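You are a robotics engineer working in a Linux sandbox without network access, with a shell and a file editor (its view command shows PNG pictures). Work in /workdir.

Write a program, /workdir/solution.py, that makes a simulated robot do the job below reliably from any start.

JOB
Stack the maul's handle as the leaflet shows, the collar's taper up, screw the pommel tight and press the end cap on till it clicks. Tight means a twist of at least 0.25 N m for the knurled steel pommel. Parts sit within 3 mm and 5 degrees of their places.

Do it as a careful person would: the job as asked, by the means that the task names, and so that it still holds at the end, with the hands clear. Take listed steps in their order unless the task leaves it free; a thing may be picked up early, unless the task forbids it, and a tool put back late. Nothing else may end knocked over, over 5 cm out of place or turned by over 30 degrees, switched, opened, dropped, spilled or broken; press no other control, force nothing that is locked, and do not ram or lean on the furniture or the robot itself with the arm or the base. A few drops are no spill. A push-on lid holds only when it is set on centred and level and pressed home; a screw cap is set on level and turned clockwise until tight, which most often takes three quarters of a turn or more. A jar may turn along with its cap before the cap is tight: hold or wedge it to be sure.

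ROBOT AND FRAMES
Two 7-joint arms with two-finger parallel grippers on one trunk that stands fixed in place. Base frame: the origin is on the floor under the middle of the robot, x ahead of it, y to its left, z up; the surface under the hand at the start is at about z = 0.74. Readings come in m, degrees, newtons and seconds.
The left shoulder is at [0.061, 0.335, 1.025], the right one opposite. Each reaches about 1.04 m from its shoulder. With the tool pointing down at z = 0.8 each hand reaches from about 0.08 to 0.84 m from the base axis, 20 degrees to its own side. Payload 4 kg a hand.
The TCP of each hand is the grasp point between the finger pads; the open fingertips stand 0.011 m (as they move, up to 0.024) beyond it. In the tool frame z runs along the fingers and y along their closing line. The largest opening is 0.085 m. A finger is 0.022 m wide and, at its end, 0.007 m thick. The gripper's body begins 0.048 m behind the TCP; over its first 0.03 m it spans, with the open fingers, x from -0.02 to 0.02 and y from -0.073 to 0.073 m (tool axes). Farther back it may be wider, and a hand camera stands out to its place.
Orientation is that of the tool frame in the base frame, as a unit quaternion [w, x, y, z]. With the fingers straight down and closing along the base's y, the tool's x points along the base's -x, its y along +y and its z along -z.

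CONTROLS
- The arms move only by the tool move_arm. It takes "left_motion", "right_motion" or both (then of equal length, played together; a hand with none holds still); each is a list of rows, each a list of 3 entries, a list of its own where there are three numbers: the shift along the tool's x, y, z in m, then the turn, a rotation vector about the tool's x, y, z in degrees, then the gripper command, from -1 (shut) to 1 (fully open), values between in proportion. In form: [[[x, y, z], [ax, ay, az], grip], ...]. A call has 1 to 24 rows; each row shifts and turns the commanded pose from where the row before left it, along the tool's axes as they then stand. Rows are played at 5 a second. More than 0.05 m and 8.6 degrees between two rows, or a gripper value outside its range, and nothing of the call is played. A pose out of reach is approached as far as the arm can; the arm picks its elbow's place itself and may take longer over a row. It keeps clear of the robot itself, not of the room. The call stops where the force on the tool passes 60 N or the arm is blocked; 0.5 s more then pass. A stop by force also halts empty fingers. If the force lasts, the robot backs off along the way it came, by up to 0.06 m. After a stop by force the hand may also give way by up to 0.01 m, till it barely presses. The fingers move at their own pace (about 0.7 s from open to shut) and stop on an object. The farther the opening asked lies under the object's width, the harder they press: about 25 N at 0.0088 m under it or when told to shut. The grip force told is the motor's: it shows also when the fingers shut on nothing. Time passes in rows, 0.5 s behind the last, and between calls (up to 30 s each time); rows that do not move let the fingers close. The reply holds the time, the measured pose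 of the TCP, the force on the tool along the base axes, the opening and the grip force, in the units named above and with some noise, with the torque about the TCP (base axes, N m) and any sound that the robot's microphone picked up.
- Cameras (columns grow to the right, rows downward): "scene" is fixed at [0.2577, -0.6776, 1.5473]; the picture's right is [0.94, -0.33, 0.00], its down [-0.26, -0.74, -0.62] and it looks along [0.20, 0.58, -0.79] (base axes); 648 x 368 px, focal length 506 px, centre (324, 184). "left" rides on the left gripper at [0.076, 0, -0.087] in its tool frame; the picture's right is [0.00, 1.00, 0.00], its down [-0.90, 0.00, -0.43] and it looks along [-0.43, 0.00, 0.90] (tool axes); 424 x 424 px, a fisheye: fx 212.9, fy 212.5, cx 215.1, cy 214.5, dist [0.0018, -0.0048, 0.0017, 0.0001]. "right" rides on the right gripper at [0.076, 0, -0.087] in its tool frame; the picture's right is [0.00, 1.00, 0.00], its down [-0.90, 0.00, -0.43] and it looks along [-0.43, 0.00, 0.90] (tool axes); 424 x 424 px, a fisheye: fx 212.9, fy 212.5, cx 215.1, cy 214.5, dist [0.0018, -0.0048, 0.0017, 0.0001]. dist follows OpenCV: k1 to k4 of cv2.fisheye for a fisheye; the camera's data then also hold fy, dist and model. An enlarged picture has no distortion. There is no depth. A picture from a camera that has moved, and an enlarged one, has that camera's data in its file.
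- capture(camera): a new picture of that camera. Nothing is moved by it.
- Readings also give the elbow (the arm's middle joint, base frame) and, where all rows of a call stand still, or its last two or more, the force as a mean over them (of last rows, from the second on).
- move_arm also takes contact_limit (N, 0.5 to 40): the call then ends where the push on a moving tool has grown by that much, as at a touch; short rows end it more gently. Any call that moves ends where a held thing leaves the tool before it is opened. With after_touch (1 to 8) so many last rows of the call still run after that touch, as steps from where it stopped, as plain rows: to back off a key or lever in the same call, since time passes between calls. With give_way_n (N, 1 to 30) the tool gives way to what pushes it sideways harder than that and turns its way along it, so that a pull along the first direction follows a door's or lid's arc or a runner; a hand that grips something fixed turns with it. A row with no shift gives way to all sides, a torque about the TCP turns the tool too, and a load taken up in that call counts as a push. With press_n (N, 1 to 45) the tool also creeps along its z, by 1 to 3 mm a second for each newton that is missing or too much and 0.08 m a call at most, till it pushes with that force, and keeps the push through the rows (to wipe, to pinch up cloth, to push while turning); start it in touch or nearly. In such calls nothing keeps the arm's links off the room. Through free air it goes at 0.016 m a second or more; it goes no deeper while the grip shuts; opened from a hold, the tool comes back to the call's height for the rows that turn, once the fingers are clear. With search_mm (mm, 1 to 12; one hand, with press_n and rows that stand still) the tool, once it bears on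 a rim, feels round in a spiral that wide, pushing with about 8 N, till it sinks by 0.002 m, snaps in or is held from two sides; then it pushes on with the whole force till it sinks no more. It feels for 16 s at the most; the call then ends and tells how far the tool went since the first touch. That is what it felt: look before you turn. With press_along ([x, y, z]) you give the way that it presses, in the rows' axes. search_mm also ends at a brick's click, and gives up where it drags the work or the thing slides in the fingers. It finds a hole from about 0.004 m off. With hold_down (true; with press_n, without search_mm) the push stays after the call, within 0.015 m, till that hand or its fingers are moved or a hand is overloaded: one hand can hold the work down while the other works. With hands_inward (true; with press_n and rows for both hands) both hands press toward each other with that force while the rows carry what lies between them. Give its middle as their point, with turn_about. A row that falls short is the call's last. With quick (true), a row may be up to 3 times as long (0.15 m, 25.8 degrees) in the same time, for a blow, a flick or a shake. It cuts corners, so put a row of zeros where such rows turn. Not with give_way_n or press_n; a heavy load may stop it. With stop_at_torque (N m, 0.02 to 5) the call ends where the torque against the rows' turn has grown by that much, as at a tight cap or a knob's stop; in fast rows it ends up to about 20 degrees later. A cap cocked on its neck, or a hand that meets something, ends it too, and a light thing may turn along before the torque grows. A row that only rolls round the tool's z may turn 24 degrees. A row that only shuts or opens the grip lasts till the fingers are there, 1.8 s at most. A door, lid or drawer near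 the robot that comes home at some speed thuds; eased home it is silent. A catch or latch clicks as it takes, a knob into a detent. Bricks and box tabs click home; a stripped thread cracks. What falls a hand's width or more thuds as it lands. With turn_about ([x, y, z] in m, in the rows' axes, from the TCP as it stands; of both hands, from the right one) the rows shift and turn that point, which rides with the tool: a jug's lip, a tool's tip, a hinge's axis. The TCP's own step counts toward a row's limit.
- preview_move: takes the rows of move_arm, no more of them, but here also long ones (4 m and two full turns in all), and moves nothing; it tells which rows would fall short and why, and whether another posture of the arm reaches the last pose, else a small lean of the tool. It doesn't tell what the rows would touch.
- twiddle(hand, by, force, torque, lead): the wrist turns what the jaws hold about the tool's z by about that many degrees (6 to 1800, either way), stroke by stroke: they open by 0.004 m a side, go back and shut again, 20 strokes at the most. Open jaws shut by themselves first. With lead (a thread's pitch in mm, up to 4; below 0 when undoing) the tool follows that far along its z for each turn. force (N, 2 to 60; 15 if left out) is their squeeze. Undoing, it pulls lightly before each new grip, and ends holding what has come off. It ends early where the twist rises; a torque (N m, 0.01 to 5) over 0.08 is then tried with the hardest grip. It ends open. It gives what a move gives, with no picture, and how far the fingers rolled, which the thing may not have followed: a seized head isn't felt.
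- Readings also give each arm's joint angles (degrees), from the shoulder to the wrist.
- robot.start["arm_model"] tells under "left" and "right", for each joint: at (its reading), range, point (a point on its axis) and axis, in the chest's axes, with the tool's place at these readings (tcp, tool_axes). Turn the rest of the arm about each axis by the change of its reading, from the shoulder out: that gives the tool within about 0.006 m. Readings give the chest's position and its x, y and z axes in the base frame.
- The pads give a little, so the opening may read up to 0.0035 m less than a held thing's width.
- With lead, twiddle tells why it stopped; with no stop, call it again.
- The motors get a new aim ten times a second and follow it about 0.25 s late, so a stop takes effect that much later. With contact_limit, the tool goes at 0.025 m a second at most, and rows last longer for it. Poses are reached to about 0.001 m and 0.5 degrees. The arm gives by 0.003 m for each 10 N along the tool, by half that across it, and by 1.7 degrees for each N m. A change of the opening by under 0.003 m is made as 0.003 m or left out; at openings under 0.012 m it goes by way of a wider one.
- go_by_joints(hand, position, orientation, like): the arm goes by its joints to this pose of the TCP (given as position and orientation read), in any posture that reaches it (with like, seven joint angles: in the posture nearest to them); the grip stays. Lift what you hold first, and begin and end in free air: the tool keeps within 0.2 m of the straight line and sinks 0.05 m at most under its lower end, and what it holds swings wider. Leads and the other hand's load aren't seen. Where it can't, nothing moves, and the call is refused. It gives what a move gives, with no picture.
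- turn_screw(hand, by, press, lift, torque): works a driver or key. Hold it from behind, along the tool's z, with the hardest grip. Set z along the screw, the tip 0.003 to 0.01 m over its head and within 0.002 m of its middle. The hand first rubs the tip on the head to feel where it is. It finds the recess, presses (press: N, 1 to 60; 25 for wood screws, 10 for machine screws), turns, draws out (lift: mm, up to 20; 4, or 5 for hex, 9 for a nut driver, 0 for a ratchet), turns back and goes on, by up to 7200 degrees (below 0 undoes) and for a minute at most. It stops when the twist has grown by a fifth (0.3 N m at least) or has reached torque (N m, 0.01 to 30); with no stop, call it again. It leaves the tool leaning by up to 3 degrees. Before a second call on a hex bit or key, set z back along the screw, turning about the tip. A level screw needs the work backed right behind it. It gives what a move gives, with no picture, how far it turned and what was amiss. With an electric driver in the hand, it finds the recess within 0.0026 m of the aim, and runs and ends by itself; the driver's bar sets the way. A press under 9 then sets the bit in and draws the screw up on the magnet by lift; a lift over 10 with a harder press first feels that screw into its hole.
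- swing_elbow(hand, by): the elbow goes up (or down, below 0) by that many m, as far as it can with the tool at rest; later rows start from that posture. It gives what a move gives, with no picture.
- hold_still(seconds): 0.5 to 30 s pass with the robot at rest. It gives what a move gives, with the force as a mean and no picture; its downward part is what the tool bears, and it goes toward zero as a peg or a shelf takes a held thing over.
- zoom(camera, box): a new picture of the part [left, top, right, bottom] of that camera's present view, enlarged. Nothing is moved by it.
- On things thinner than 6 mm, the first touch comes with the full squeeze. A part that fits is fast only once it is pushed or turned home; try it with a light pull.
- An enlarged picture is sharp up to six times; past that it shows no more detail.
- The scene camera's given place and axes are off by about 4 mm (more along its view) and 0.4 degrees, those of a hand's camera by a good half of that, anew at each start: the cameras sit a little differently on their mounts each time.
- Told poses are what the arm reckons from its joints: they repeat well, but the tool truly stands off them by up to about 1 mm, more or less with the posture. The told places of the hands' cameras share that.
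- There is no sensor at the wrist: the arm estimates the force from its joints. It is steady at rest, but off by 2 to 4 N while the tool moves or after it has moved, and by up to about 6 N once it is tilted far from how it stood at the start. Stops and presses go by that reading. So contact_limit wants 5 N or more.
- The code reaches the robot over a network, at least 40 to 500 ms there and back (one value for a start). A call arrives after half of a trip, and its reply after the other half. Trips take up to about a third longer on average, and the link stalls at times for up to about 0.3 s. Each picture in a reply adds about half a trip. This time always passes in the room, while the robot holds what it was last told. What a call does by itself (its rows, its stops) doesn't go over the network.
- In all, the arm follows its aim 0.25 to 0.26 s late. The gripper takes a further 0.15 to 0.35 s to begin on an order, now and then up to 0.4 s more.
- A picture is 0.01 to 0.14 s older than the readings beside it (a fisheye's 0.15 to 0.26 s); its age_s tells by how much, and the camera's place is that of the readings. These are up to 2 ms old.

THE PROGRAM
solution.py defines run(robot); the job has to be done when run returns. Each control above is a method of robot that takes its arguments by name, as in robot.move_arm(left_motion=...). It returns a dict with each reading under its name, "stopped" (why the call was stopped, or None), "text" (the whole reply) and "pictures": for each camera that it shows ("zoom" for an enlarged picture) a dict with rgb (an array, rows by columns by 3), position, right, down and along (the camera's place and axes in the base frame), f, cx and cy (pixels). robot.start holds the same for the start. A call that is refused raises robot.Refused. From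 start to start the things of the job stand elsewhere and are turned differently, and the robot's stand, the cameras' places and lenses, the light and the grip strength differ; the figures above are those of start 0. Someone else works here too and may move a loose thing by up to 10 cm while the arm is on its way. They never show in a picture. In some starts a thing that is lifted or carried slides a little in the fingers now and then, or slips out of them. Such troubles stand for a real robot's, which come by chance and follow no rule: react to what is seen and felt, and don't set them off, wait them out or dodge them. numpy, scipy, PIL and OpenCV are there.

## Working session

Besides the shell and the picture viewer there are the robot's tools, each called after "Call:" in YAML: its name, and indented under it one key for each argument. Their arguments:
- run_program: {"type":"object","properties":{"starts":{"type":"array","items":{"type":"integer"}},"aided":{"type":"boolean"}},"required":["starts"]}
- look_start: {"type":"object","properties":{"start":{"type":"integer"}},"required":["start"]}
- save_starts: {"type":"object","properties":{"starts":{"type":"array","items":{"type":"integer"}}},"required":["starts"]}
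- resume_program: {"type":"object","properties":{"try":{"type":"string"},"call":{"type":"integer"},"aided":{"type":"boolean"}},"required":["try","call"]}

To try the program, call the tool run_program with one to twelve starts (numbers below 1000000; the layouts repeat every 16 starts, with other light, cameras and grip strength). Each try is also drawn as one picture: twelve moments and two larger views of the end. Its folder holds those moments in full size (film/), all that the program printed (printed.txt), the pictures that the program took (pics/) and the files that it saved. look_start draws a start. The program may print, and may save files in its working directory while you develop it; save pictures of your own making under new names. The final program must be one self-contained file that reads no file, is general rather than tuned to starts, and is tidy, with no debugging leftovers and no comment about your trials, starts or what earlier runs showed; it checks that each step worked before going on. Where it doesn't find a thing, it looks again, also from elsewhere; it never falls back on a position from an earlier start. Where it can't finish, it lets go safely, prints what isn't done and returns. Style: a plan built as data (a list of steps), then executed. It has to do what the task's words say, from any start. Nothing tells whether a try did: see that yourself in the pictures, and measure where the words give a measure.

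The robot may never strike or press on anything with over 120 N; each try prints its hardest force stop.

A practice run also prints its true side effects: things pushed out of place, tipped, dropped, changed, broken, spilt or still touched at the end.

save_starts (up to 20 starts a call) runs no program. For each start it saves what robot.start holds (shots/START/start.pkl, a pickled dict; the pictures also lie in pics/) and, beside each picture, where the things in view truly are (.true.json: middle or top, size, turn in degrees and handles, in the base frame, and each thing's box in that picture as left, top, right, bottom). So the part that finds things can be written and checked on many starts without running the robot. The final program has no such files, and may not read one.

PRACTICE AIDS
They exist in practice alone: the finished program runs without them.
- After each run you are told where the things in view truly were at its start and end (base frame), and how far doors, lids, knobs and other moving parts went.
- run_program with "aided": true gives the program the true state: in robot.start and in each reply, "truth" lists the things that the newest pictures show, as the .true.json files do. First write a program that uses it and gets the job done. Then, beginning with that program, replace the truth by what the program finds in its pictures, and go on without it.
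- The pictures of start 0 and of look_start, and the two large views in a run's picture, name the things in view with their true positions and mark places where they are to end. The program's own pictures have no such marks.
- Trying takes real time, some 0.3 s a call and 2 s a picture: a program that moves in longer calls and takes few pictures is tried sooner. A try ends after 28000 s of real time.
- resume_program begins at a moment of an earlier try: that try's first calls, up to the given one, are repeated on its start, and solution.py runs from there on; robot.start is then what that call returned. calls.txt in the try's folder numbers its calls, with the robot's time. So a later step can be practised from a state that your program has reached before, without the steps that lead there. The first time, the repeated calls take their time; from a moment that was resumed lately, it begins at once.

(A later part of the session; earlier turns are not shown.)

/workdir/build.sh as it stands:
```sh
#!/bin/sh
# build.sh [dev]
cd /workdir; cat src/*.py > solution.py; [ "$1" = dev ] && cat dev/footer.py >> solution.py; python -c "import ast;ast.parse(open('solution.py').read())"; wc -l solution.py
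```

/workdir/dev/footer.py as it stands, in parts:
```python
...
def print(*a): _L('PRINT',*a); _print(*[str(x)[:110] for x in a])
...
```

Call:
run_program:
  starts: [200,201,202,203,204,205,206,207]

```text
start 200: the program ran to its end; ended at 696 s after 363 calls; force stops 0; side effects: none; picture: runs/039_start200/film.png
truly, at the start (base frame, m): maul head middle [0.528, -0.025, 0.851], turned 112.0 degrees; brass collar middle [0.419, -0.271, 0.76], turned -109.0 degrees; black leather washer middle [0.615, 0.212, 0.758], turned -133.0 degrees; red leather washer middle [0.396, -0.053, 0.758], turned 100.0 degrees; brass shim middle [0.462, -0.193, 0.763], turned -91.0 degrees; orange leather washer middle [0.656, 0.139, 0.759], turned -176.0 degrees; cream leather washer middle [0.476, 0.111, 0.759], turned 165.0 degrees; orange leather washer middle [0.535, -0.218, 0.759], turned -170.0 degrees; cream leather washer middle [0.448, 0.344, 0.759], turned -33.0 degrees; brass shim middle [0.471, 0.177, 0.763], turned -91.0 degrees; red leather washer middle [0.376, 0.209, 0.758], turned -122.0 degrees; black leather washer middle [0.67, -0.088, 0.754], turned 157.0 degrees; knurled steel pommel middle [0.568, 0.353, 0.76], turned -89.0 degrees; brass end cap middle [0.375, 0.056, 0.76], turned -148.0 degrees; maul board middle [0.497, 0.036, 0.753], turned -91.0 degrees
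truly, at the end (base frame, m): maul head middle [0.529, -0.026, 0.851], turned 113.0 degrees; brass collar middle [0.529, -0.026, 0.832], turned -106.0 degrees; black leather washer middle [0.529, -0.027, 0.92], turned -133.0 degrees; red leather washer middle [0.529, -0.027, 0.852], turned 101.0 degrees; brass shim middle [0.529, -0.026, 0.858], turned -87.0 degrees; orange leather washer middle [0.529, -0.026, 0.887], turned -178.0 degrees; cream leather washer middle [0.529, -0.026, 0.876], turned 168.0 degrees; orange leather washer middle [0.529, -0.026, 0.865], turned -162.0 degrees; cream leather washer middle [0.529, -0.026, 0.898], turned -33.0 degrees; brass shim middle [0.529, -0.026, 0.905], turned -92.0 degrees; red leather washer middle [0.529, -0.026, 0.911], turned -125.0 degrees; black leather washer middle [0.528, -0.026, 0.843], turned 170.0 degrees; knurled steel pommel middle [0.529, -0.026, 0.931], turned -130.0 degrees; brass end cap middle [0.529, -0.026, 0.946], turned -150.0 degrees; yellow duster middle [0.662, 0.559, 0.763], its own corners [[0.771, 0.585, 0.742], [0.677, 0.568, 0.74], [0.585, 0.468, 0.741], [0.683, 0.588, 0.802]], 20% lying open
stack part 1 (collar): the collar is not where it was
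The maul is assembled.

start 201: the program ran to its end; ended at 636 s after 343 calls; force stops 0; side effects: none; picture: runs/039_start201/film.png
truly, at the start (base frame, m): maul head middle [0.468, 0.116, 0.851], turned -22.0 degrees; brass collar middle [0.453, -0.144, 0.76], turned -45.0 degrees; black leather washer middle [0.71, 0.263, 0.758], turned -43.0 degrees; red leather washer middle [0.51, -0.051, 0.758], turned 145.0 degrees; brass shim middle [0.542, -0.18, 0.763], turned -89.0 degrees; orange leather washer middle [0.644, 0.349, 0.759], turned 71.0 degrees; cream leather washer middle [0.433, 0.027, 0.759], turned -174.0 degrees; orange leather washer middle [0.653, -0.257, 0.759], turned -71.0 degrees; cream leather washer middle [0.568, 0.375, 0.759], turned -124.0 degrees; brass shim middle [0.534, 0.19, 0.763], turned -89.0 degrees; red leather washer middle [0.44, 0.304, 0.758], turned 37.0 degrees; black leather washer middle [0.709, -0.097, 0.758], turned -53.0 degrees; knurled steel pommel middle [0.604, 0.192, 0.76], turned 91.0 degrees; brass end cap middle [0.589, 0.018, 0.76], turned -176.0 degrees
truly, at the end (base frame, m): maul head middle [0.468, 0.116, 0.851], turned -22.0 degrees; brass collar middle [0.468, 0.115, 0.832], turned -53.0 degrees; black leather washer middle [0.468, 0.116, 0.843], turned -8.0 degrees; red leather washer middle [0.468, 0.116, 0.852], turned 142.0 degrees; brass shim middle [0.468, 0.116, 0.905], turned -91.0 degrees; orange leather washer middle [0.468, 0.116, 0.865], turned 60.0 degrees; cream leather washer middle [0.468, 0.116, 0.876], turned 174.0 degrees; orange leather washer middle [0.468, 0.116, 0.887], turned -68.0 degrees; cream leather washer middle [0.468, 0.116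, 0.898], turned -131.0 degrees; brass shim middle [0.468, 0.116, 0.858], turned -90.0 degrees; red leather washer middle [0.468, 0.116, 0.911], turned 40.0 degrees; black leather washer middle [0.468, 0.115, 0.92], turned -55.0 degrees; knurled steel pommel middle [0.468, 0.116, 0.931], turned 56.0 degrees; brass end cap middle [0.468, 0.116, 0.946], turned -180.0 degrees
The maul is assembled.

start 202: the program ran to its end; ended at 739 s after 348 calls; force stops 0; side effects: none; picture: runs/039_start202/film.png
truly, at the start (base frame, m): maul head middle [0.414, 0.161, 0.851], turned 95.0 degrees; brass collar middle [0.394, -0.076, 0.76], turned -137.0 degrees; black leather washer middle [0.661, 0.428, 0.758], turned -15.0 degrees; red leather washer middle [0.448, 0.0, 0.758], turned 61.0 degrees; brass shim middle [0.475, -0.115, 0.763], turned -90.0 degrees; orange leather washer middle [0.67, 0.223, 0.759], turned -113.0 degrees; cream leather washer middle [0.385, 0.274, 0.759], turned 47.0 degrees; orange leather washer middle [0.617, -0.181, 0.759], turned -91.0 degrees; cream leather washer middle [0.521, 0.323, 0.759], turned 72.0 degrees; brass shim middle [0.475, 0.255, 0.763], turned -90.0 degrees; red leather washer middle [0.552, 0.385, 0.758], turned -135.0 degrees; black leather washer middle [0.595, 0.013, 0.758], turned -15.0 degrees; knurled steel pommel middle [0.555, 0.071, 0.76], turned 92.0 degrees; brass end cap middle [0.446, 0.093, 0.76], turned 156.0 degrees; maul board middle [0.505, 0.115, 0.753], turned -90.0 degrees; yellow duster middle [0.662, 0.659, 0.763], its own corners [[0.771, 0.685, 0.742], [0.677, 0.668, 0.74], [0.585, 0.568, 0.741], [0.683, 0.688, 0.802]], 20% lying open
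truly, at the end (base frame, m): maul head middle [0.414, 0.161, 0.851], turned 94.0 degrees; brass collar middle [0.414, 0.161, 0.832], turned -144.0 degrees; black leather washer middle [0.414, 0.161, 0.92], turned 0.0 degrees; red leather washer middle [0.414, 0.161, 0.852], turned 66.0 degrees; brass shim middle [0.414, 0.161, 0.905], turned -97.0 degrees; orange leather washer middle [0.414, 0.161, 0.865], turned -113.0 degrees; cream leather washer middle [0.414, 0.161, 0.876], turned 60.0 degrees; orange leather washer middle [0.414, 0.161, 0.887], turned -93.0 degrees; cream leather washer middle [0.414, 0.161, 0.898], turned 73.0 degrees; brass shim middle [0.414, 0.161, 0.858], turned -84.0 degrees; red leather washer middle [0.414, 0.161, 0.911], turned -150.0 degrees; black leather washer middle [0.414, 0.161, 0.843], turned 6.0 degrees; knurled steel pommel middle [0.414, 0.161, 0.931], turned 51.0 degrees; brass end cap middle [0.414, 0.161, 0.946], turned 156.0 degrees
stack part 6 (cream): the left arm was stopped: stopped in row 9 (left hand): the held thing left the tool; the commanded pose is now the measured one
The maul is assembled.

start 203: the program ran to its end; ended at 637 s after 351 calls; force stops 0; side effects: none; picture: runs/039_start203/film.png
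truly, at the start (base frame, m): maul head middle [0.363, 0.069, 0.851], turned -48.0 degrees; brass collar middle [0.394, -0.245, 0.76], turned 129.0 degrees; black leather washer middle [0.642, 0.202, 0.758], turned 97.0 degrees; red leather washer middle [0.447, 0.093, 0.758], turned 154.0 degrees; brass shim middle [0.478, -0.201, 0.763], turned -88.0 degrees; orange leather washer middle [0.646, 0.109, 0.759], turned 2.0 degrees; cream leather washer middle [0.369, -0.104, 0.759], turned -31.0 degrees; orange leather washer middle [0.549, -0.263, 0.759], turned -138.0 degrees; cream leather washer middle [0.466, 0.335, 0.759], turned 28.0 degrees; brass shim middle [0.466, 0.169, 0.763], turned -88.0 degrees; red leather washer middle [0.452, -0.039, 0.758], turned 98.0 degrees; black leather washer middle [0.673, -0.238, 0.758], turned 39.0 degrees; knurled steel pommel middle [0.372, -0.032, 0.76], turned 124.0 degrees; brass end cap middle [0.502, 0.033, 0.76], turned -118.0 degrees; maul board middle [0.5, 0.03, 0.753], turned -88.0 degrees
truly, at the end (base frame, m): maul head middle [0.363, 0.069, 0.851], turned -47.0 degrees; brass collar middle [0.363, 0.069, 0.832], turned 126.0 degrees; black leather washer middle [0.363, 0.069, 0.843], turned 96.0 degrees; red leather washer middle [0.363, 0.069, 0.852], turned 156.0 degrees; brass shim middle [0.363, 0.069, 0.905], turned -86.0 degrees; orange leather washer middle [0.363, 0.069, 0.865], turned 6.0 degrees; cream leather washer middle [0.363, 0.069, 0.876], turned -33.0 degrees; orange leather washer middle [0.363, 0.069, 0.887], turned -140.0 degrees; cream leather washer middle [0.363, 0.069, 0.898], turned 27.0 degrees; brass shim middle [0.363, 0.069, 0.858], turned -84.0 degrees; red leather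 washer middle [0.363, 0.069, 0.911], turned 98.0 degrees; black leather washer middle [0.363, 0.069, 0.92], turned 34.0 degrees; knurled steel pommel middle [0.363, 0.069, 0.931], turned 82.0 degrees; brass end cap middle [0.363, 0.069, 0.946], turned -113.0 degrees; yellow duster middle [0.662, 0.559, 0.763], its own corners [[0.771, 0.585, 0.742], [0.677, 0.568, 0.74], [0.585, 0.468, 0.741], [0.683, 0.588, 0.802]], 20% lying open
The maul is assembled.

start 204: the program ran to its end; ended at 644 s after 338 calls; force stops 0; side effects: none; picture: runs/039_start204/film.png
truly, at the start (base frame, m): maul head middle [0.355, 0.2, 0.851], turned 128.0 degrees; brass collar middle [0.475, -0.346, 0.76], turned 25.0 degrees; black leather washer middle [0.609, 0.126, 0.758], turned -91.0 degrees; red leather washer middle [0.286, -0.122, 0.758], turned -61.0 degrees; brass shim middle [0.425, -0.265, 0.763], turned -90.0 degrees; orange leather washer middle [0.586, -0.07, 0.759], turned -51.0 degrees; cream leather washer middle [0.372, -0.17, 0.759], turned 160.0 degrees; orange leather washer middle [0.591, -0.249, 0.759], turned 158.0 degrees; cream leather washer middle [0.474, 0.247, 0.759], turned 25.0 degrees; brass shim middle [0.425, 0.105, 0.763], turned -90.0 degrees; red leather washer middle [0.4, -0.06, 0.758], turned 148.0 degrees; black leather washer middle [0.557, -0.14, 0.758], turned -54.0 degrees; knurled steel pommel middle [0.366, 0.015, 0.76], turned 87.0 degrees; brass end cap middle [0.445, -0.158, 0.76], turned 8.0 degrees; maul board middle [0.455, -0.035, 0.753], turned -90.0 degrees; yellow duster middle [0.612, 0.509, 0.763], its own corners [[0.721, 0.535, 0.742], [0.627, 0.518, 0.74], [0.535, 0.418, 0.741], [0.633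, 0.538, 0.802]], 20% lying open
truly, at the end (base frame, m): maul head middle [0.355, 0.2, 0.851], turned 128.0 degrees; brass collar middle [0.355, 0.2, 0.832], turned 31.0 degrees; black leather washer middle [0.355, 0.2, 0.843], turned -97.0 degrees; red leather washer middle [0.355, 0.2, 0.911], turned -67.0 degrees; brass shim middle [0.355, 0.2, 0.905], turned -95.0 degrees; orange leather washer middle [0.355, 0.2, 0.865], turned -49.0 degrees; cream leather washer middle [0.355, 0.2, 0.898], turned 156.0 degrees; orange leather washer middle [0.355, 0.2, 0.887], turned 157.0 degrees; cream leather washer middle [0.355, 0.2, 0.876], turned 23.0 degrees; brass shim middle [0.355, 0.2, 0.858], turned -87.0 degrees; red leather washer middle [0.355, 0.201, 0.852], turned 147.0 degrees; black leather washer middle [0.355, 0.201, 0.92], turned -57.0 degrees; knurled steel pommel middle [0.355, 0.2, 0.931], turned 23.0 degrees; brass end cap middle [0.355, 0.2, 0.946], turned 10.0 degrees; yellow duster middle [0.612, 0.509, 0.763], its own corners [[0.721, 0.535, 0.742], [0.627, 0.518, 0.74], [0.535, 0.418, 0.741], [0.633, 0.538, 0.802]], 20% lying open
The maul is assembled.

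start 205: the program ran to its end; ended at 667 s after 332 calls; force stops 0; side effects: none; picture: runs/039_start205/film.png
truly, at the start (base frame, m): maul head middle [0.478, -0.001, 0.851], turned -82.0 degrees; brass collar middle [0.35, -0.4, 0.76], turned 147.0 degrees; black leather washer middle [0.604, -0.034, 0.758], turned 83.0 degrees; red leather washer middle [0.482, -0.094, 0.758], turned -18.0 degrees; brass shim middle [0.431, -0.434, 0.763], turned -89.0 degrees; orange leather washer middle [0.56, -0.222, 0.759], turned 82.0 degrees; cream leather washer middle [0.356, -0.094, 0.759], turned -74.0 degrees; orange leather washer middle [0.486, -0.512, 0.759], turned 18.0 degrees; cream leather washer middle [0.398, 0.08, 0.759], turned -87.0 degrees; brass shim middle [0.428, -0.064, 0.763], turned -89.0 degrees; red leather washer middle [0.327, -0.222, 0.758], turned 168.0 degrees; black leather washer middle [0.555, -0.125, 0.758], turned -137.0 degrees; knurled steel pommel middle [0.504, 0.072, 0.76], turned 35.0 degrees; brass end cap middle [0.439, -0.14, 0.76], turned 73.0 degrees; maul board middle [0.459, -0.204, 0.753], turned -89.0 degrees; yellow duster middle [0.612, 0.359, 0.763], its own corners [[0.721, 0.385, 0.742], [0.627, 0.369, 0.74], [0.535, 0.268, 0.741], [0.632, 0.388, 0.802]], 20% lying open
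truly, at the end (base frame, m): maul head middle [0.479, -0.001, 0.851], turned -82.0 degrees; brass collar middle [0.479, -0.001, 0.832], turned 151.0 degrees; black leather washer middle [0.479, 0.0, 0.843], turned 91.0 degrees; red leather washer middle [0.479, 0.0, 0.852], turned -19.0 degrees; brass shim middle [0.479, 0.0, 0.905], turned -91.0 degrees; orange leather washer middle [0.479, -0.001, 0.865], turned 90.0 degrees; cream leather washer middle [0.479, 0.0, 0.898], turned -71.0 degrees; orange leather washer middle [0.479, 0.0, 0.887], turned 19.0 degrees; cream leather washer middle [0.479, 0.0, 0.876], turned -84.0 degrees; brass shim middle [0.479, 0.0, 0.858], turned -62.0 degrees; red leather washer middle [0.478, -0.001, 0.911], turned 167.0 degrees; black leather washer middle [0.478, 0.0, 0.92], turned -137.0 degrees; knurled steel pommel middle [0.479, -0.001, 0.931], turned -21.0 degrees; brass end cap middle [0.479, -0.001, 0.946], turned 73.0 degrees; yellow duster middle [0.612, 0.359, 0.763], its own corners [[0.721, 0.385, 0.742], [0.627, 0.369, 0.74], [0.535, 0.268, 0.741], [0.632, 0.388, 0.802]], 20% lying open; maul board middle [0.459, -0.204, 0.753], turned -89.0 degrees
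The maul is assembled.

start 206: the program ran to its end; ended at 603 s after 367 calls; force stops 0; side effects: none; picture: runs/039_start206/film.png
truly, at the start (base frame, m): maul head middle [0.51, 0.069, 0.851], turned -141.0 degrees; brass collar middle [0.555, -0.247, 0.76], turned 88.0 degrees; black leather washer middle [0.676, 0.186, 0.758], turned -85.0 degrees; red leather washer middle [0.408, 0.064, 0.758], turned 148.0 degrees; brass shim middle [0.479, -0.199, 0.763], turned -90.0 degrees; orange leather washer middle [0.639, 0.086, 0.759], turned 104.0 degrees; cream leather washer middle [0.329, -0.111, 0.754], turned 129.0 degrees; orange leather washer middle [0.455, -0.255, 0.759], turned -71.0 degrees; cream leather washer middle [0.421, 0.287, 0.759], turned 69.0 degrees; brass shim middle [0.481, 0.171, 0.763], turned -90.0 degrees; red leather washer middle [0.549, -0.058, 0.758], turned 88.0 degrees; black leather washer middle [0.673, -0.116, 0.758], turned -11.0 degrees; knurled steel pommel middle [0.453, -0.027, 0.76], turned -1.0 degrees; brass end cap middle [0.388, 0.138, 0.76], turned -137.0 degrees
truly, at the end (base frame, m): maul head middle [0.509, 0.07, 0.851], turned -140.0 degrees; brass collar middle [0.509, 0.07, 0.832], turned 84.0 degrees; black leather washer middle [0.509, 0.07, 0.843], turned -87.0 degrees; red leather washer middle [0.509, 0.07, 0.852], turned 153.0 degrees; brass shim middle [0.509, 0.07, 0.905], turned -88.0 degrees; orange leather washer middle [0.509, 0.07, 0.865], turned 101.0 degrees; cream leather washer middle [0.509, 0.07, 0.898], turned 140.0 degrees; orange leather washer middle [0.509, 0.07, 0.887], turned -70.0 degrees; cream leather washer middle [0.509, 0.07,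 0.876], turned 68.0 degrees; brass shim middle [0.509, 0.07, 0.858], turned -100.0 degrees; red leather washer middle [0.509, 0.07, 0.911], turned 83.0 degrees; black leather washer middle [0.509, 0.069, 0.92], turned -11.0 degrees; knurled steel pommel middle [0.509, 0.07, 0.931], turned -56.0 degrees; brass end cap middle [0.509, 0.07, 0.946], turned -135.0 degrees; yellow duster middle [0.662, 0.559, 0.763], its own corners [[0.771, 0.585, 0.742], [0.677, 0.569, 0.74], [0.585, 0.468, 0.741], [0.682, 0.588, 0.802]], 20% lying open
set the cap on: the cap doesn't go onto the tang
set the cap on: the cap doesn't go onto the tang
The maul is assembled.

start 207: the program ran to its end; ended at 366 s after 276 calls; force stops 0; side effects: none; picture: runs/039_start207/film.png
truly, at the start (base frame, m): maul head middle [0.481, -0.046, 0.851], turned 8.0 degrees; brass collar middle [0.392, -0.338, 0.76], turned -107.0 degrees; black leather washer middle [0.579, 0.29, 0.758], turned -115.0 degrees; red leather washer middle [0.295, 0.034, 0.758], turned 94.0 degrees; brass shim middle [0.413, -0.252, 0.763], turned -90.0 degrees; orange leather washer middle [0.581, -0.16, 0.759], turned 107.0 degrees; cream leather washer middle [0.32, -0.079, 0.759], turned 30.0 degrees; orange leather washer middle [0.505, -0.237, 0.759], turned -7.0 degrees; cream leather washer middle [0.403, 0.25, 0.759], turned 167.0 degrees; brass shim middle [0.416, 0.118, 0.763], turned -90.0 degrees; red leather washer middle [0.414, 0.061, 0.758], turned 130.0 degrees; black leather washer middle [0.509, 0.09, 0.758], turned -8.0 degrees; knurled steel pommel middle [0.348, 0.037, 0.76], turned 73.0 degrees; brass end cap middle [0.351, 0.093, 0.76], turned 150.0 degrees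; maul board middle [0.445, -0.022, 0.753], turned -90.0 degrees
truly, at the end (base frame, m): maul head middle [0.481, -0.046, 0.851], turned 8.0 degrees; brass collar middle [0.482, -0.047, 0.832], turned -107.0 degrees; black leather washer middle [0.579, 0.29, 0.758], turned -115.0 degrees; red leather washer middle [0.295, 0.034, 0.758], turned 94.0 degrees; brass shim middle [0.424, -0.242, 0.771], turned -15.0 degrees; orange leather washer middle [0.481, -0.046, 0.865], turned 110.0 degrees; cream leather washer middle [0.481, -0.046, 0.876], turned 30.0 degrees; orange leather washer middle [0.481, -0.046, 0.887], turned -8.0 degrees; cream leather washer middle [0.481, -0.047, 0.898], turned 165.0 degrees; brass shim middle [0.481, -0.046, 0.858], turned -88.0 degrees; red leather washer middle [0.481, -0.047, 0.852], turned 130.0 degrees; black leather washer middle [0.482, -0.046, 0.843], turned -4.0 degrees; knurled steel pommel middle [0.348, 0.037, 0.76], turned 73.0 degrees; brass end cap middle [0.351, 0.093, 0.76], turned 150.0 degrees; yellow duster middle [0.612, 0.509, 0.763], its own corners [[0.721, 0.535, 0.742], [0.627, 0.518, 0.74], [0.535, 0.418, 0.741], [0.633, 0.538, 0.802]], 20% lying open
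stack part 1 (collar): the right arm was stopped: stopped in row 5 (right hand): the held thing left the tool; the commanded pose is now the measured one
Stopped at 'stack part 9 (shim)': no shim can be found
Not done: stack part 9 (shim); stack part 10 (red); stack part 11 (black); set the pommel on; screw the pommel tight; set the cap on; press the cap home; take the hands away
```

View /workdir/runs/039_start207/film.png

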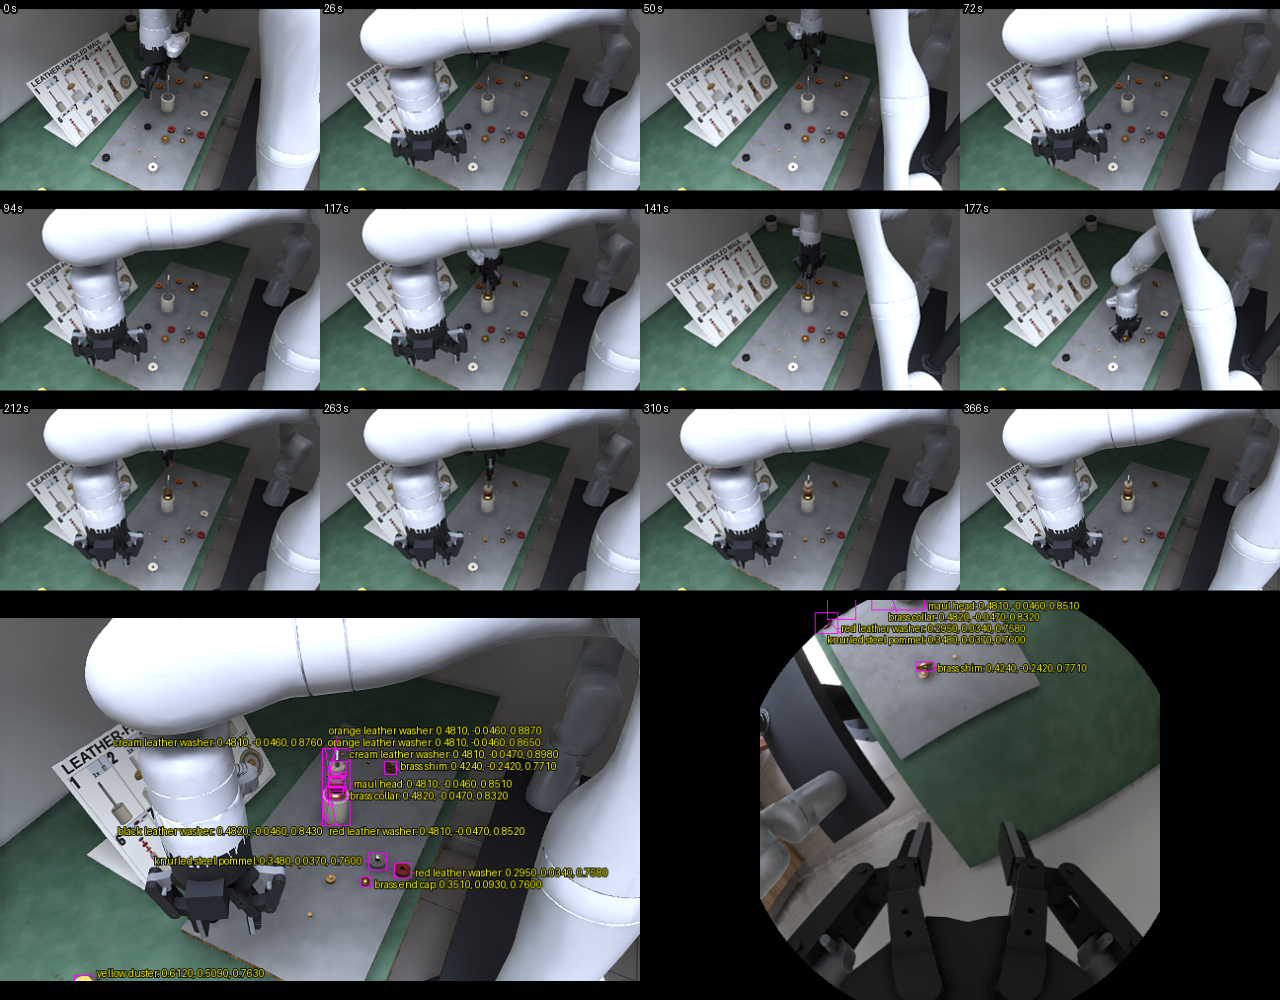

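```bash
cd /workdir && ls runs/039_start207 runs/039_start207/film; ls runs/039_start207/pics | wc -l; sed -n 1,75p runs/039_start207/calls.txt | cut -c1-200
```

```text
runs/039_start207:
calls.txt
film
film.png
pics
printed.txt
solution.py

runs/039_start207/film:
00_0s.png
01_26s.png
02_50s.png
03_72s.png
04_94s.png
05_117s.png
06_141s.png
07_177s.png
08_212s.png
09_263s.png
10_310s.png
11_366s.png
198
1 5.6 s go_by_joints
2 10.9 s go_by_joints
3 12.4 s move_arm
4 14.0 s move_arm
5 14.1 s capture
6 14.3 s capture
7 17.5 s move_arm
8 19.3 s move_arm
9 19.4 s zoom
10 19.7 s zoom
11 22.4 s move_arm
12 25.5 s move_arm
13 25.6 s zoom
14 29.5 s move_arm
15 29.6 s zoom
16 33.3 s move_arm
17 33.4 s zoom
18 33.6 s zoom
19 37.9 s move_arm
20 41.8 s move_arm
21 41.9 s zoom
22 45.8 s move_arm
23 45.9 s zoom
24 49.5 s move_arm
25 49.6 s zoom
26 49.8 s zoom
27 54.5 s move_arm
28 56.1 s move_arm
29 56.1 s capture
30 56.3 s capture
31 59.3 s move_arm
32 60.5 s move_arm
33 60.6 s zoom
34 61.1 s zoom
35 61.4 s zoom
36 63.9 s move_arm
37 64.0 s zoom
38 64.5 s zoom
39 64.8 s zoom
40 65.1 s zoom
41 65.4 s zoom
42 65.6 s zoom
43 66.3 s zoom
44 66.5 s zoom
45 66.9 s zoom
46 69.8 s move_arm
47 72.4 s move_arm
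48 72.5 s zoom
49 73.1 s zoom
50 73.5 s zoom
51 73.7 s zoom
52 73.9 s zoom
53 76.5 s move_arm
54 76.6 s zoom
55 77.0 s zoom
56 80.6 s move_arm
57 80.7 s zoom
58 82.0 s move_arm
59 82.8 s move_arm
60 83.6 s move_arm
61 85.0 s move_arm
62 86.7 s move_arm
63 87.4 s move_arm
64 89.0 s move_arm
65 90.6 s move_arm
66 94.0 s move_arm
67 94.0 s zoom
68 94.7 s zoom
69 98.0 s move_arm
70 98.0 s zoom
71 99.3 s move_arm
72 100.1 s move_arm
73 100.9 s move_arm
74 102.3 s move_arm
75 104.0 s move_arm
```

```bash
cd /workdir && ls runs/039_start207/pics | grep png | tr '\n' ' '; echo; sed -n 75,130p runs/039_start207/calls.txt | tr '\n' ';'; cat mont.py; cat runs/039_start207/pics/$(ls runs/039_start207/pics | grep json | sed -n 30p)
```

```text
000_left.png 000_right.png 000_scene.png 007_left.png 008_right.png 012_zoom.png 013_zoom.png 017_zoom.png 019_zoom.png 022_zoom.png 023_zoom.png 027_zoom.png 029_zoom.png 032_zoom.png 033_zoom.png 037_left.png 038_right.png 041_zoom.png 042_zoom.png 044_zoom.png 046_zoom.png 047_zoom.png 048_zoom.png 049_zoom.png 050_zoom.png 051_zoom.png 052_zoom.png 054_zoom.png 055_zoom.png 059_zoom.png 060_zoom.png 061_zoom.png 062_zoom.png 063_zoom.png 065_zoom.png 066_zoom.png 069_zoom.png 081_zoom.png 082_zoom.png 084_zoom.png 095_zoom.png 102_zoom.png 106_zoom.png 110_zoom.png 120_zoom.png 127_zoom.png 130_zoom.png 133_zoom.png 142_zoom.png 148_zoom.png 152_zoom.png 154_zoom.png 164_zoom.png 171_zoom.png 174_zoom.png 178_zoom.png 188_zoom.png 194_zoom.png 197_zoom.png 200_zoom.png 208_zoom.png 215_zoom.png 218_zoom.png 220_zoom.png 230_zoom.png 237_zoom.png 240_zoom.png 243_zoom.png 253_zoom.png 260_zoom.png 263_zoom.png 265_zoom.png 266_zoom.png 268_zoom.png 269_zoom.png 270_zoom.png 271_zoom.png 275_zoom.png 276_zoom.png 278_zoom.png 279_zoom.png 281_zoom.png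 283_zoom.png 284_zoom.png 287_zoom.png 288_zoom.png 291_zoom.png 292_zoom.png 294_zoom.png 296_zoom.png 297_zoom.png 299_zoom.png 302_zoom.png 303_zoom.png 306_zoom.png 307_zoom.png 309_zoom.png 310_zoom.png 312_zoom.png 
75 104.0 s move_arm;76 104.8 s move_arm;77 105.8 s move_arm;78 108.4 s move_arm;79 108.5 s zoom;80 109.5 s move_arm;81 110.3 s move_arm;82 111.1 s move_arm;83 112.9 s move_arm;84 115.5 s move_arm;85 115.6 s zoom;86 116.9 s move_arm;87 118.5 s move_arm;88 118.5 s zoom;89 122.3 s move_arm;90 126.3 s move_arm;91 126.4 s zoom;92 127.8 s move_arm;93 128.6 s move_arm;94 129.4 s move_arm;95 130.8 s move_arm;96 132.7 s move_arm;97 133.4 s move_arm;98 134.2 s move_arm;99 136.8 s move_arm;100 136.9 s zoom;101 137.9 s move_arm;102 138.7 s move_arm;103 139.5 s move_arm;104 141.3 s move_arm;105 144.0 s move_arm;106 144.1 s zoom;107 145.4 s move_arm;108 147.0 s move_arm;109 147.1 s zoom;110 149.9 s move_arm;111 150.0 s zoom;112 151.3 s move_arm;113 152.1 s move_arm;114 152.9 s move_arm;115 154.3 s move_arm;116 156.0 s move_arm;117 156.7 s move_arm;118 159.3 s move_arm;119 159.4 s zoom;120 160.5 s move_arm;121 161.3 s move_arm;122 162.1 s move_arm;123 163.9 s move_arm;124 166.6 s move_arm;125 166.7 s zoom;126 167.9 s move_arm;127 169.5 s move_arm;128 169.6 s zoom;129 172.7 s move_arm;130 172.8 s zoom;import cv2,glob,numpy as np,sys,os
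# usage: mont.py out cols size rot files...
out,cols,size,rot=sys.argv[1],int(sys.argv[2]),int(sys.argv[3]),int(sys.argv[4])
ims=[]
for f in sys.argv[5:]:
    i=cv2.imread(f)
    if rot: i=i[::-1,::-1]
    h,w=i.shape[:2]; s=size/max(h,w)
    i=cv2.resize(i,(int(w*s),int(h*s)),interpolation=cv2.INTER_AREA if s<1 else cv2.INTER_CUBIC)
    c=np.zeros((size,size,3),np.uint8); c[:i.shape[0],:i.shape[1]]=i
    lab=os.path.basename(f)[:-4]
    p=f.split('/')
    if len(p)>2 and p[-2]=='pics': lab=p[-3].split('start')[-1]+':'+lab
    cv2.putText(c,lab,(3,12),0,0.42,(0,255,255),1)
    ims.append(c)
while len(ims)%cols: ims.append(np.zeros_like(ims[0]))
cv2.imwrite(out,np.vstack([np.hstack(ims[i:i+cols]) for i in range(0,len(ims),cols)]))
{"position": [0.4436, -0.0765, 1.1763], "right": [1.0, 0.0004, 0.0004], "down": [0.0003, -0.9018, 0.4322], "along": [0.0005, -0.4322, -0.9018], "f": 280.6, "cx": 214.7, "cy": 382.1, "age_s": 0.157}
```

```bash
cd /workdir && P=runs/039_start207/pics; python mont.py v/a.png 4 380 0 $P/065_zoom.png $P/066_zoom.png $P/069_zoom.png $P/081_zoom.png $P/082_zoom.png $P/084_zoom.png $P/265_zoom.png $P/266_zoom.png $P/268_zoom.png $P/269_zoom.png $P/270_zoom.png $P/271_zoom.png
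```

```text
(no output)
```

View /workdir/v/a.png

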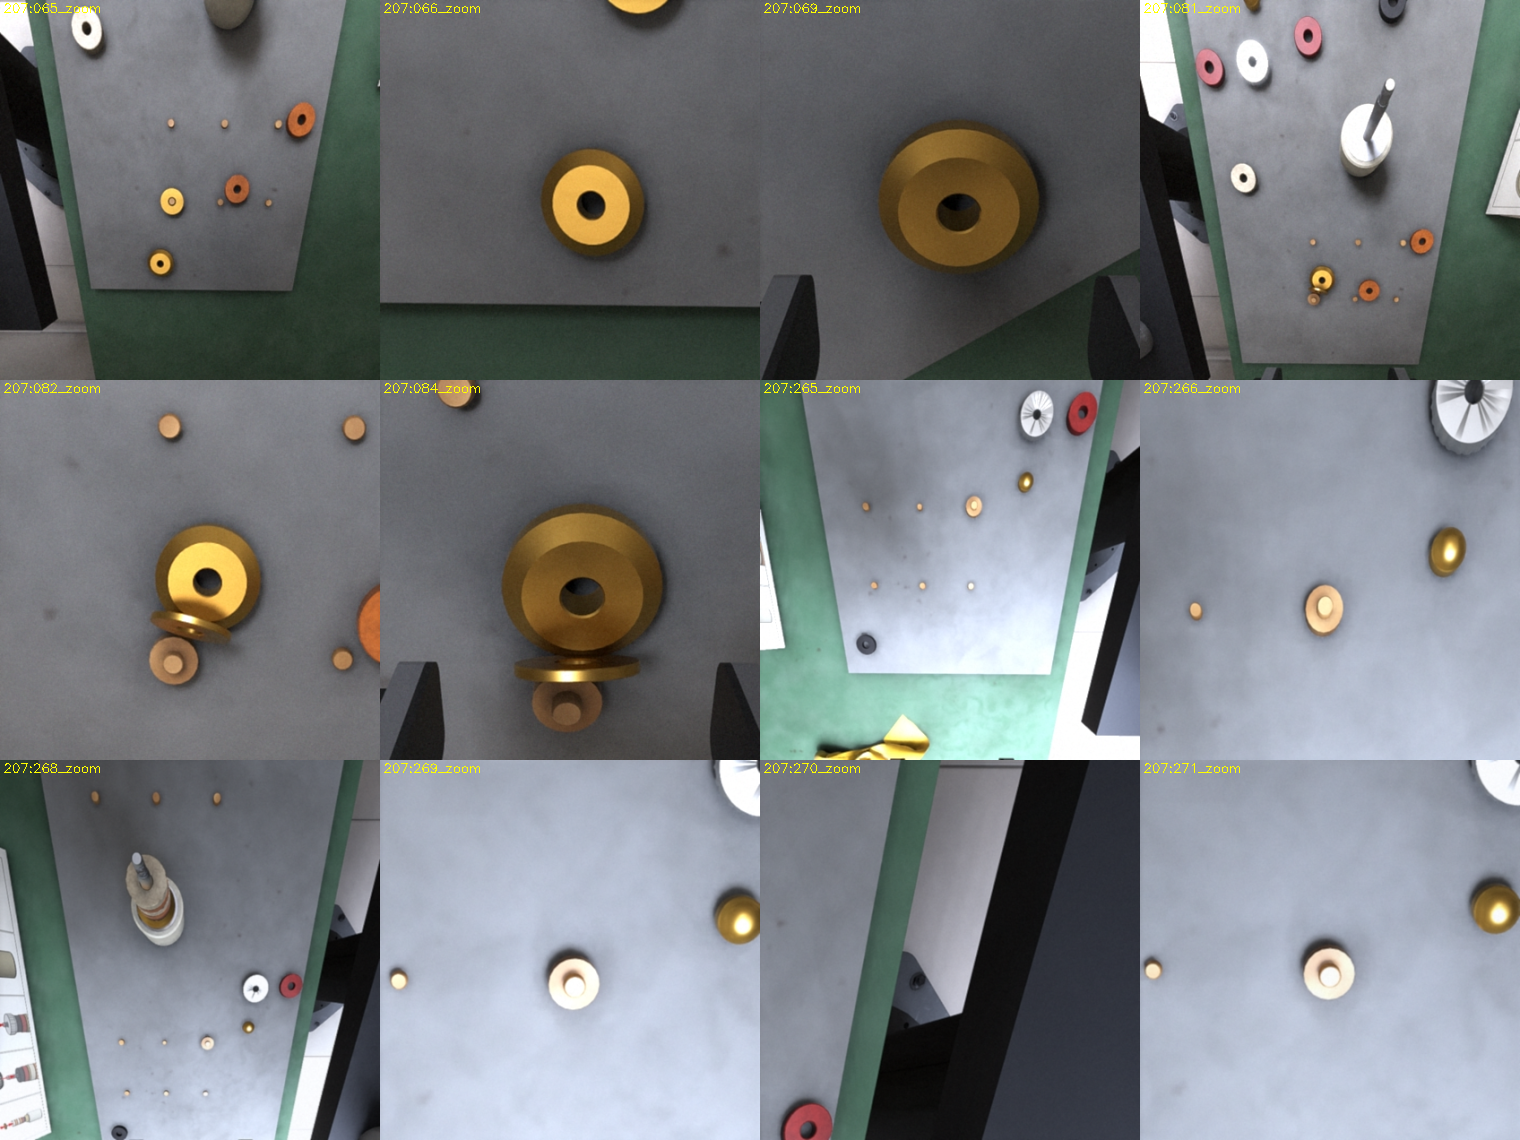

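```bash
cd /workdir && P=runs/039_start206/pics; tail -42 runs/039_start206/calls.txt | tr '\n' ';'; F=$(ls $P/*.png | tail -8); echo $F; python mont.py v/a.png 4 380 0 $F
```

```text
326 543.5 s move_arm;327 547.0 s move_arm;328 548.3 s move_arm;329 549.5 s move_arm;330 551.5 s move_arm;331 560.3 s go_by_joints;332 562.6 s move_arm;333 566.7 s move_arm;334 566.8 s zoom;335 569.6 s move_arm;336 569.7 s zoom;337 570.7 s move_arm;338 571.6 s move_arm;339 572.4 s move_arm;340 573.7 s move_arm;341 574.9 s move_arm;342 576.4 s move_arm;343 578.9 s move_arm;344 579.0 s zoom;345 580.0 s move_arm;346 580.8 s move_arm;347 581.5 s move_arm;348 583.3 s move_arm;349 584.4 s move_arm;350 584.5 s zoom;351 585.7 s move_arm;352 586.4 s move_arm;353 587.2 s move_arm;354 588.7 s move_arm;355 589.8 s move_arm;356 589.9 s zoom;357 590.9 s move_arm;358 591.7 s move_arm;359 592.4 s move_arm;360 594.2 s move_arm;361 596.9 s move_arm;362 597.0 s zoom;363 598.6 s move_arm;364 599.8 s move_arm;365 600.5 s move_arm;366 600.6 s zoom;367 603.5 s move_arm;runs/039_start206/pics/350_zoom.png runs/039_start206/pics/376_zoom.png runs/039_start206/pics/378_zoom.png runs/039_start206/pics/387_zoom.png runs/039_start206/pics/393_zoom.png runs/039_start206/pics/399_zoom.png runs/039_start206/pics/405_zoom.png runs/039_start206/pics/409_zoom.png
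```

View /workdir/v/a.png

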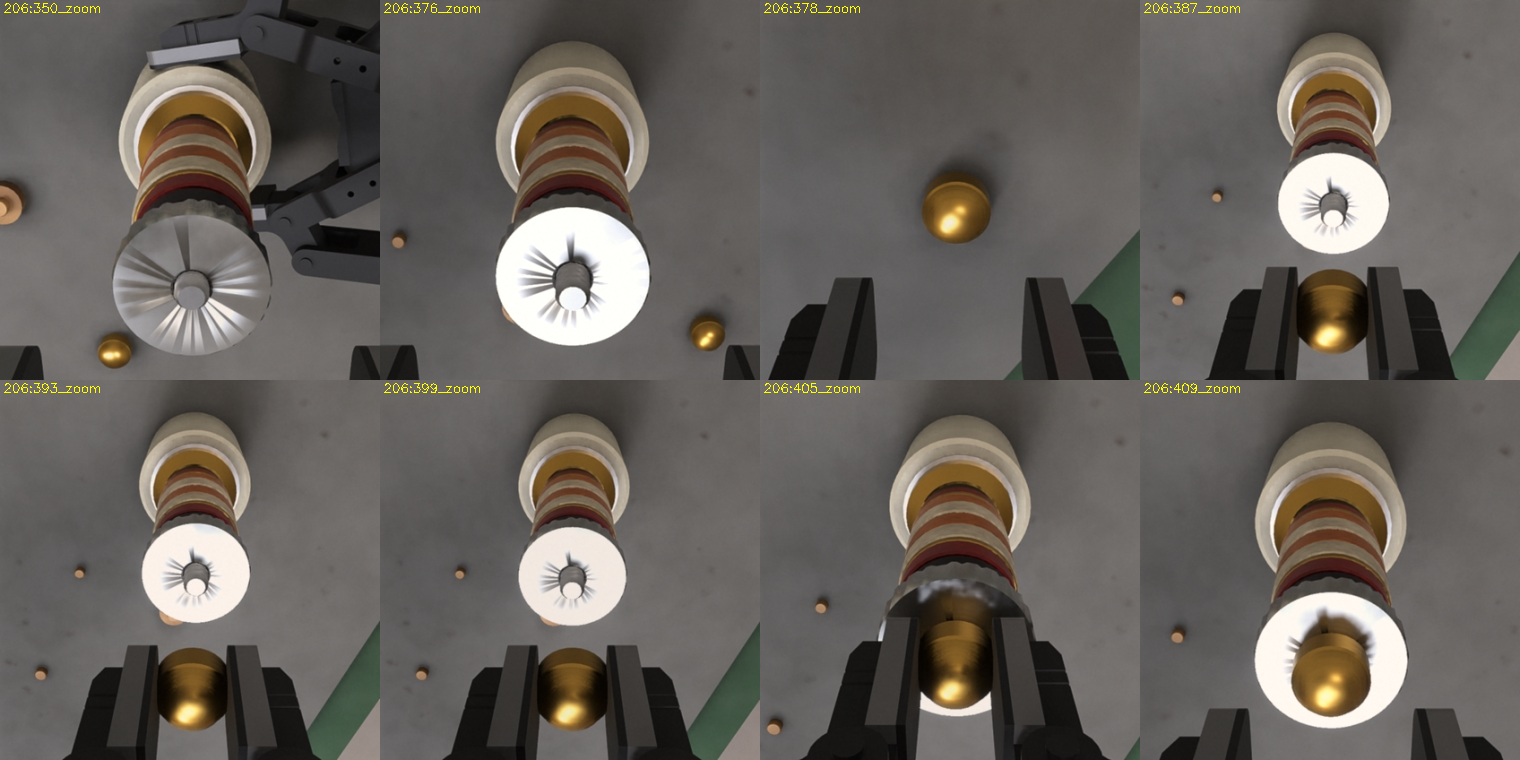

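```bash
cd /workdir && cp solution.py solution_v1.py && ./build.sh dev
```

```text
1623 solution.py
```

Call:
run_program:
  starts: [206]
  aided: true

```text
start 206: the program ran to its end; ended at 601 s after 350 calls; force stops 0; side effects: none; picture: runs/040_start206/film.png
truly, at the start (base frame, m): maul head middle [0.51, 0.069, 0.851], turned -141.0 degrees; brass collar middle [0.555, -0.247, 0.76], turned 88.0 degrees; black leather washer middle [0.676, 0.186, 0.758], turned -85.0 degrees; red leather washer middle [0.408, 0.064, 0.758], turned 148.0 degrees; brass shim middle [0.479, -0.199, 0.763], turned -90.0 degrees; orange leather washer middle [0.639, 0.086, 0.759], turned 104.0 degrees; cream leather washer middle [0.329, -0.111, 0.754], turned 129.0 degrees; orange leather washer middle [0.455, -0.255, 0.759], turned -71.0 degrees; cream leather washer middle [0.421, 0.287, 0.759], turned 69.0 degrees; brass shim middle [0.481, 0.171, 0.763], turned -90.0 degrees; red leather washer middle [0.549, -0.058, 0.758], turned 88.0 degrees; black leather washer middle [0.673, -0.116, 0.758], turned -11.0 degrees; knurled steel pommel middle [0.453, -0.027, 0.76], turned -1.0 degrees; brass end cap middle [0.388, 0.138, 0.76], turned -137.0 degrees
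truly, at the end (base frame, m): maul head middle [0.509, 0.07, 0.851], turned -140.0 degrees; brass collar middle [0.51, 0.07, 0.832], turned 93.0 degrees; black leather washer middle [0.509, 0.07, 0.843], turned -76.0 degrees; red leather washer middle [0.509, 0.07, 0.852], turned 154.0 degrees; brass shim middle [0.509, 0.07, 0.905], turned -87.0 degrees; orange leather washer middle [0.509, 0.07, 0.865], turned 107.0 degrees; cream leather washer middle [0.51, 0.07, 0.898], turned 135.0 degrees; orange leather washer middle [0.509, 0.07, 0.887], turned -73.0 degrees; cream leather washer middle [0.509, 0.07, 0.876], turned 68.0 degrees; brass shim middle [0.509, 0.07, 0.858], turned -98.0 degrees; red leather washer middle [0.509, 0.07, 0.911], turned 87.0 degrees; black leather washer middle [0.509, 0.07, 0.92], turned -16.0 degrees; knurled steel pommel middle [0.509, 0.07, 0.931], turned -51.0 degrees; brass end cap middle [0.509, 0.07, 0.946], turned -137.0 degrees; yellow duster middle [0.662, 0.559, 0.763], its own corners [[0.771, 0.585, 0.742], [0.677, 0.569, 0.74], [0.585, 0.468, 0.741], [0.682, 0.588, 0.802]], 20% lying open
The maul is assembled.
```

```bash
cd /workdir && grep -A14 "STEP set the cap on" runs/040_start206/log.txt | cut -c1-200; cat > solution.py <<'EOF'
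import numpy as np
def run(robot):
    s=robot.start
    print(s['text'][:900])
    for h in ('left','right'):
        r=robot.capture(camera=h)
        for t in r.get('truth',[]):
            if any(k in t['name'] for k in ('cap','head','pommel')): print(h,t['name'],np.round(np.array(t['centre'])*1000,2),t.get('tilt'))
EOF
```

```text
 574.3 STEP set the cap on
 574.3   choose cap [388.6, 137.6, 760.6] left 124 0.0 True
 577.2   #84 id ('cap', 0, {'cap': 0.42}) small [390.0, 136.0] true brass end cap err [1.2, -1.1, 1.3] tilt 0
 583.7   picked cap 0.0168 [0.9, -0.0, 18.1]
 586.2   #85 maul 0.62 tilt 0.1 [510.4, 70.1, 850.5] true maul head err [1.4, 0.1, -0.5] tilt 0
 586.2   #85 maul 0.62 tilt 0.1 [510.4, 70.1, 850.5] true maul head err [1.4, 0.1, -0.5] tilt 0
 588.9   lined [0.0, -0.0, 18.0] 2.6 miss [0.3, 0.0]
 590.9   lowered 940.5 941.3 [-2.3, 2.0, 3.3]
 590.9    move_arm left None snap z 0.9643 F [-4.3, 4.8, 16.4] o 0.0168
 593.6   lowered 930.5 939.8 [-4.3, 4.8, 16.4]
 593.6   #86 maul 0.54 tilt 0.2 [510.2, 69.7, 850.8] true maul head err [0.2, -0.3, -0.2] tilt 0
 597.2   #87 maul 0.58 tilt 0.4 [509.2, 70.3, 850.6] true maul head err [0.2, 0.3, -0.4] tilt 0
 597.2   #87 shown cap True 0.82 0.1 [0.2, -0.8] true brass end cap err [0.5, -0.2, 0.0] tilt 0
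 597.2 STEP press the cap home
 597.2 STEP take the hands away
```

Call:
resume_program:
  try: "039_start206"
  call: 348
  aided: true

```text
start 206: the program ran to its end; ended at 583 s after 2 calls; force stops 0; side effects: maul cap is still touched; picture: runs/041_start206/film.png
truly, at the start (base frame, m): maul head middle [0.51, 0.069, 0.851], turned -141.0 degrees; brass collar middle [0.555, -0.247, 0.76], turned 88.0 degrees; black leather washer middle [0.676, 0.186, 0.758], turned -85.0 degrees; red leather washer middle [0.408, 0.064, 0.758], turned 148.0 degrees; brass shim middle [0.479, -0.199, 0.763], turned -90.0 degrees; orange leather washer middle [0.639, 0.086, 0.759], turned 104.0 degrees; cream leather washer middle [0.329, -0.111, 0.754], turned 129.0 degrees; orange leather washer middle [0.455, -0.255, 0.759], turned -71.0 degrees; cream leather washer middle [0.421, 0.287, 0.759], turned 69.0 degrees; brass shim middle [0.481, 0.171, 0.763], turned -90.0 degrees; red leather washer middle [0.549, -0.058, 0.758], turned 88.0 degrees; black leather washer middle [0.673, -0.116, 0.758], turned -11.0 degrees; knurled steel pommel middle [0.453, -0.027, 0.76], turned -1.0 degrees; brass end cap middle [0.388, 0.138, 0.76], turned -137.0 degrees
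truly, at the end (base frame, m): maul head middle [0.509, 0.07, 0.851], turned -140.0 degrees; brass collar middle [0.509, 0.07, 0.832], turned 84.0 degrees; black leather washer middle [0.509, 0.07, 0.843], turned -87.0 degrees; red leather washer middle [0.509, 0.07, 0.852], turned 153.0 degrees; brass shim middle [0.509, 0.07, 0.905], turned -88.0 degrees; orange leather washer middle [0.509, 0.07, 0.865], turned 101.0 degrees; cream leather washer middle [0.509, 0.07, 0.898], turned 140.0 degrees; orange leather washer middle [0.509, 0.07, 0.887], turned -70.0 degrees; cream leather washer middle [0.509, 0.07, 0.876], turned 68.0 degrees; red leather washer middle [0.509, 0.07, 0.911], turned 83.0 degrees; black leather washer middle [0.509, 0.069, 0.92], turned -11.0 degrees; knurled steel pommel middle [0.509, 0.07, 0.931], turned -56.0 degrees; brass end cap middle [0.51, 0.07, 0.952], turned -136.0 degrees; maul board middle [0.51, 0.031, 0.753], turned -90.0 degrees; maul leaflet middle [0.819, 0.041, 0.873], turned -93.0 degrees
clock: 583.3
left_position: [0.5095, 0.0706, 0.9701]
left_orientation: [0.016, 0.836, -0.549, 0.021]
left_ft_force: [-1.1, 1.4, -0.6]
left_moment: [-0.2, 0.16, 0.06]
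left_opening: 0.0168
left_finger_force: 29.8
left_joint angles: [15.9, 32.2, -21.4, 79.4, 10.1, 68.2, 29.0]
left_elbow: [0.275, 0.2749, 1.382]
right_position: [0.4007, -0.4296, 1.0803]
right_orientation: [-0.001, 0.866, 0.5, 0.0]
right_ft_force: [-1.1, -1.8, -0.1]
right_moment: [0.35, -0.02, -0.02]
right_opening: 0.0849
right_finger_force: 0.0
right_joint angles: [-10.8, 6.1, 6.6, 93.7, -0.9, 80.3, 77.5]
right_elbow: [0.104, -0.344, 1.443]
left joints allow a turn about the tool's z of: [180.0, -260.0]
chest position: [0.0001, 0.0001, 1.0247]
chest axes: [[1.0, 0.0, 0.0], [0.0, 1.0, 0.0], [0.0, 0.0, 1.0]]
stopped in row 6 (left hand): the force on the tool changed by as much as was asked; the commanded pose now lies on the r
left maul head [509.  70. 851.] 0
left knurled steel pommel [509.  70. 931.] 0
left brass end cap [510.  70. 952.] 3
right maul head [509.  70. 851.] 0
right knurled steel pommel [509.  70. 931.] 0
right brass end cap [510.  70. 952.] 3
```

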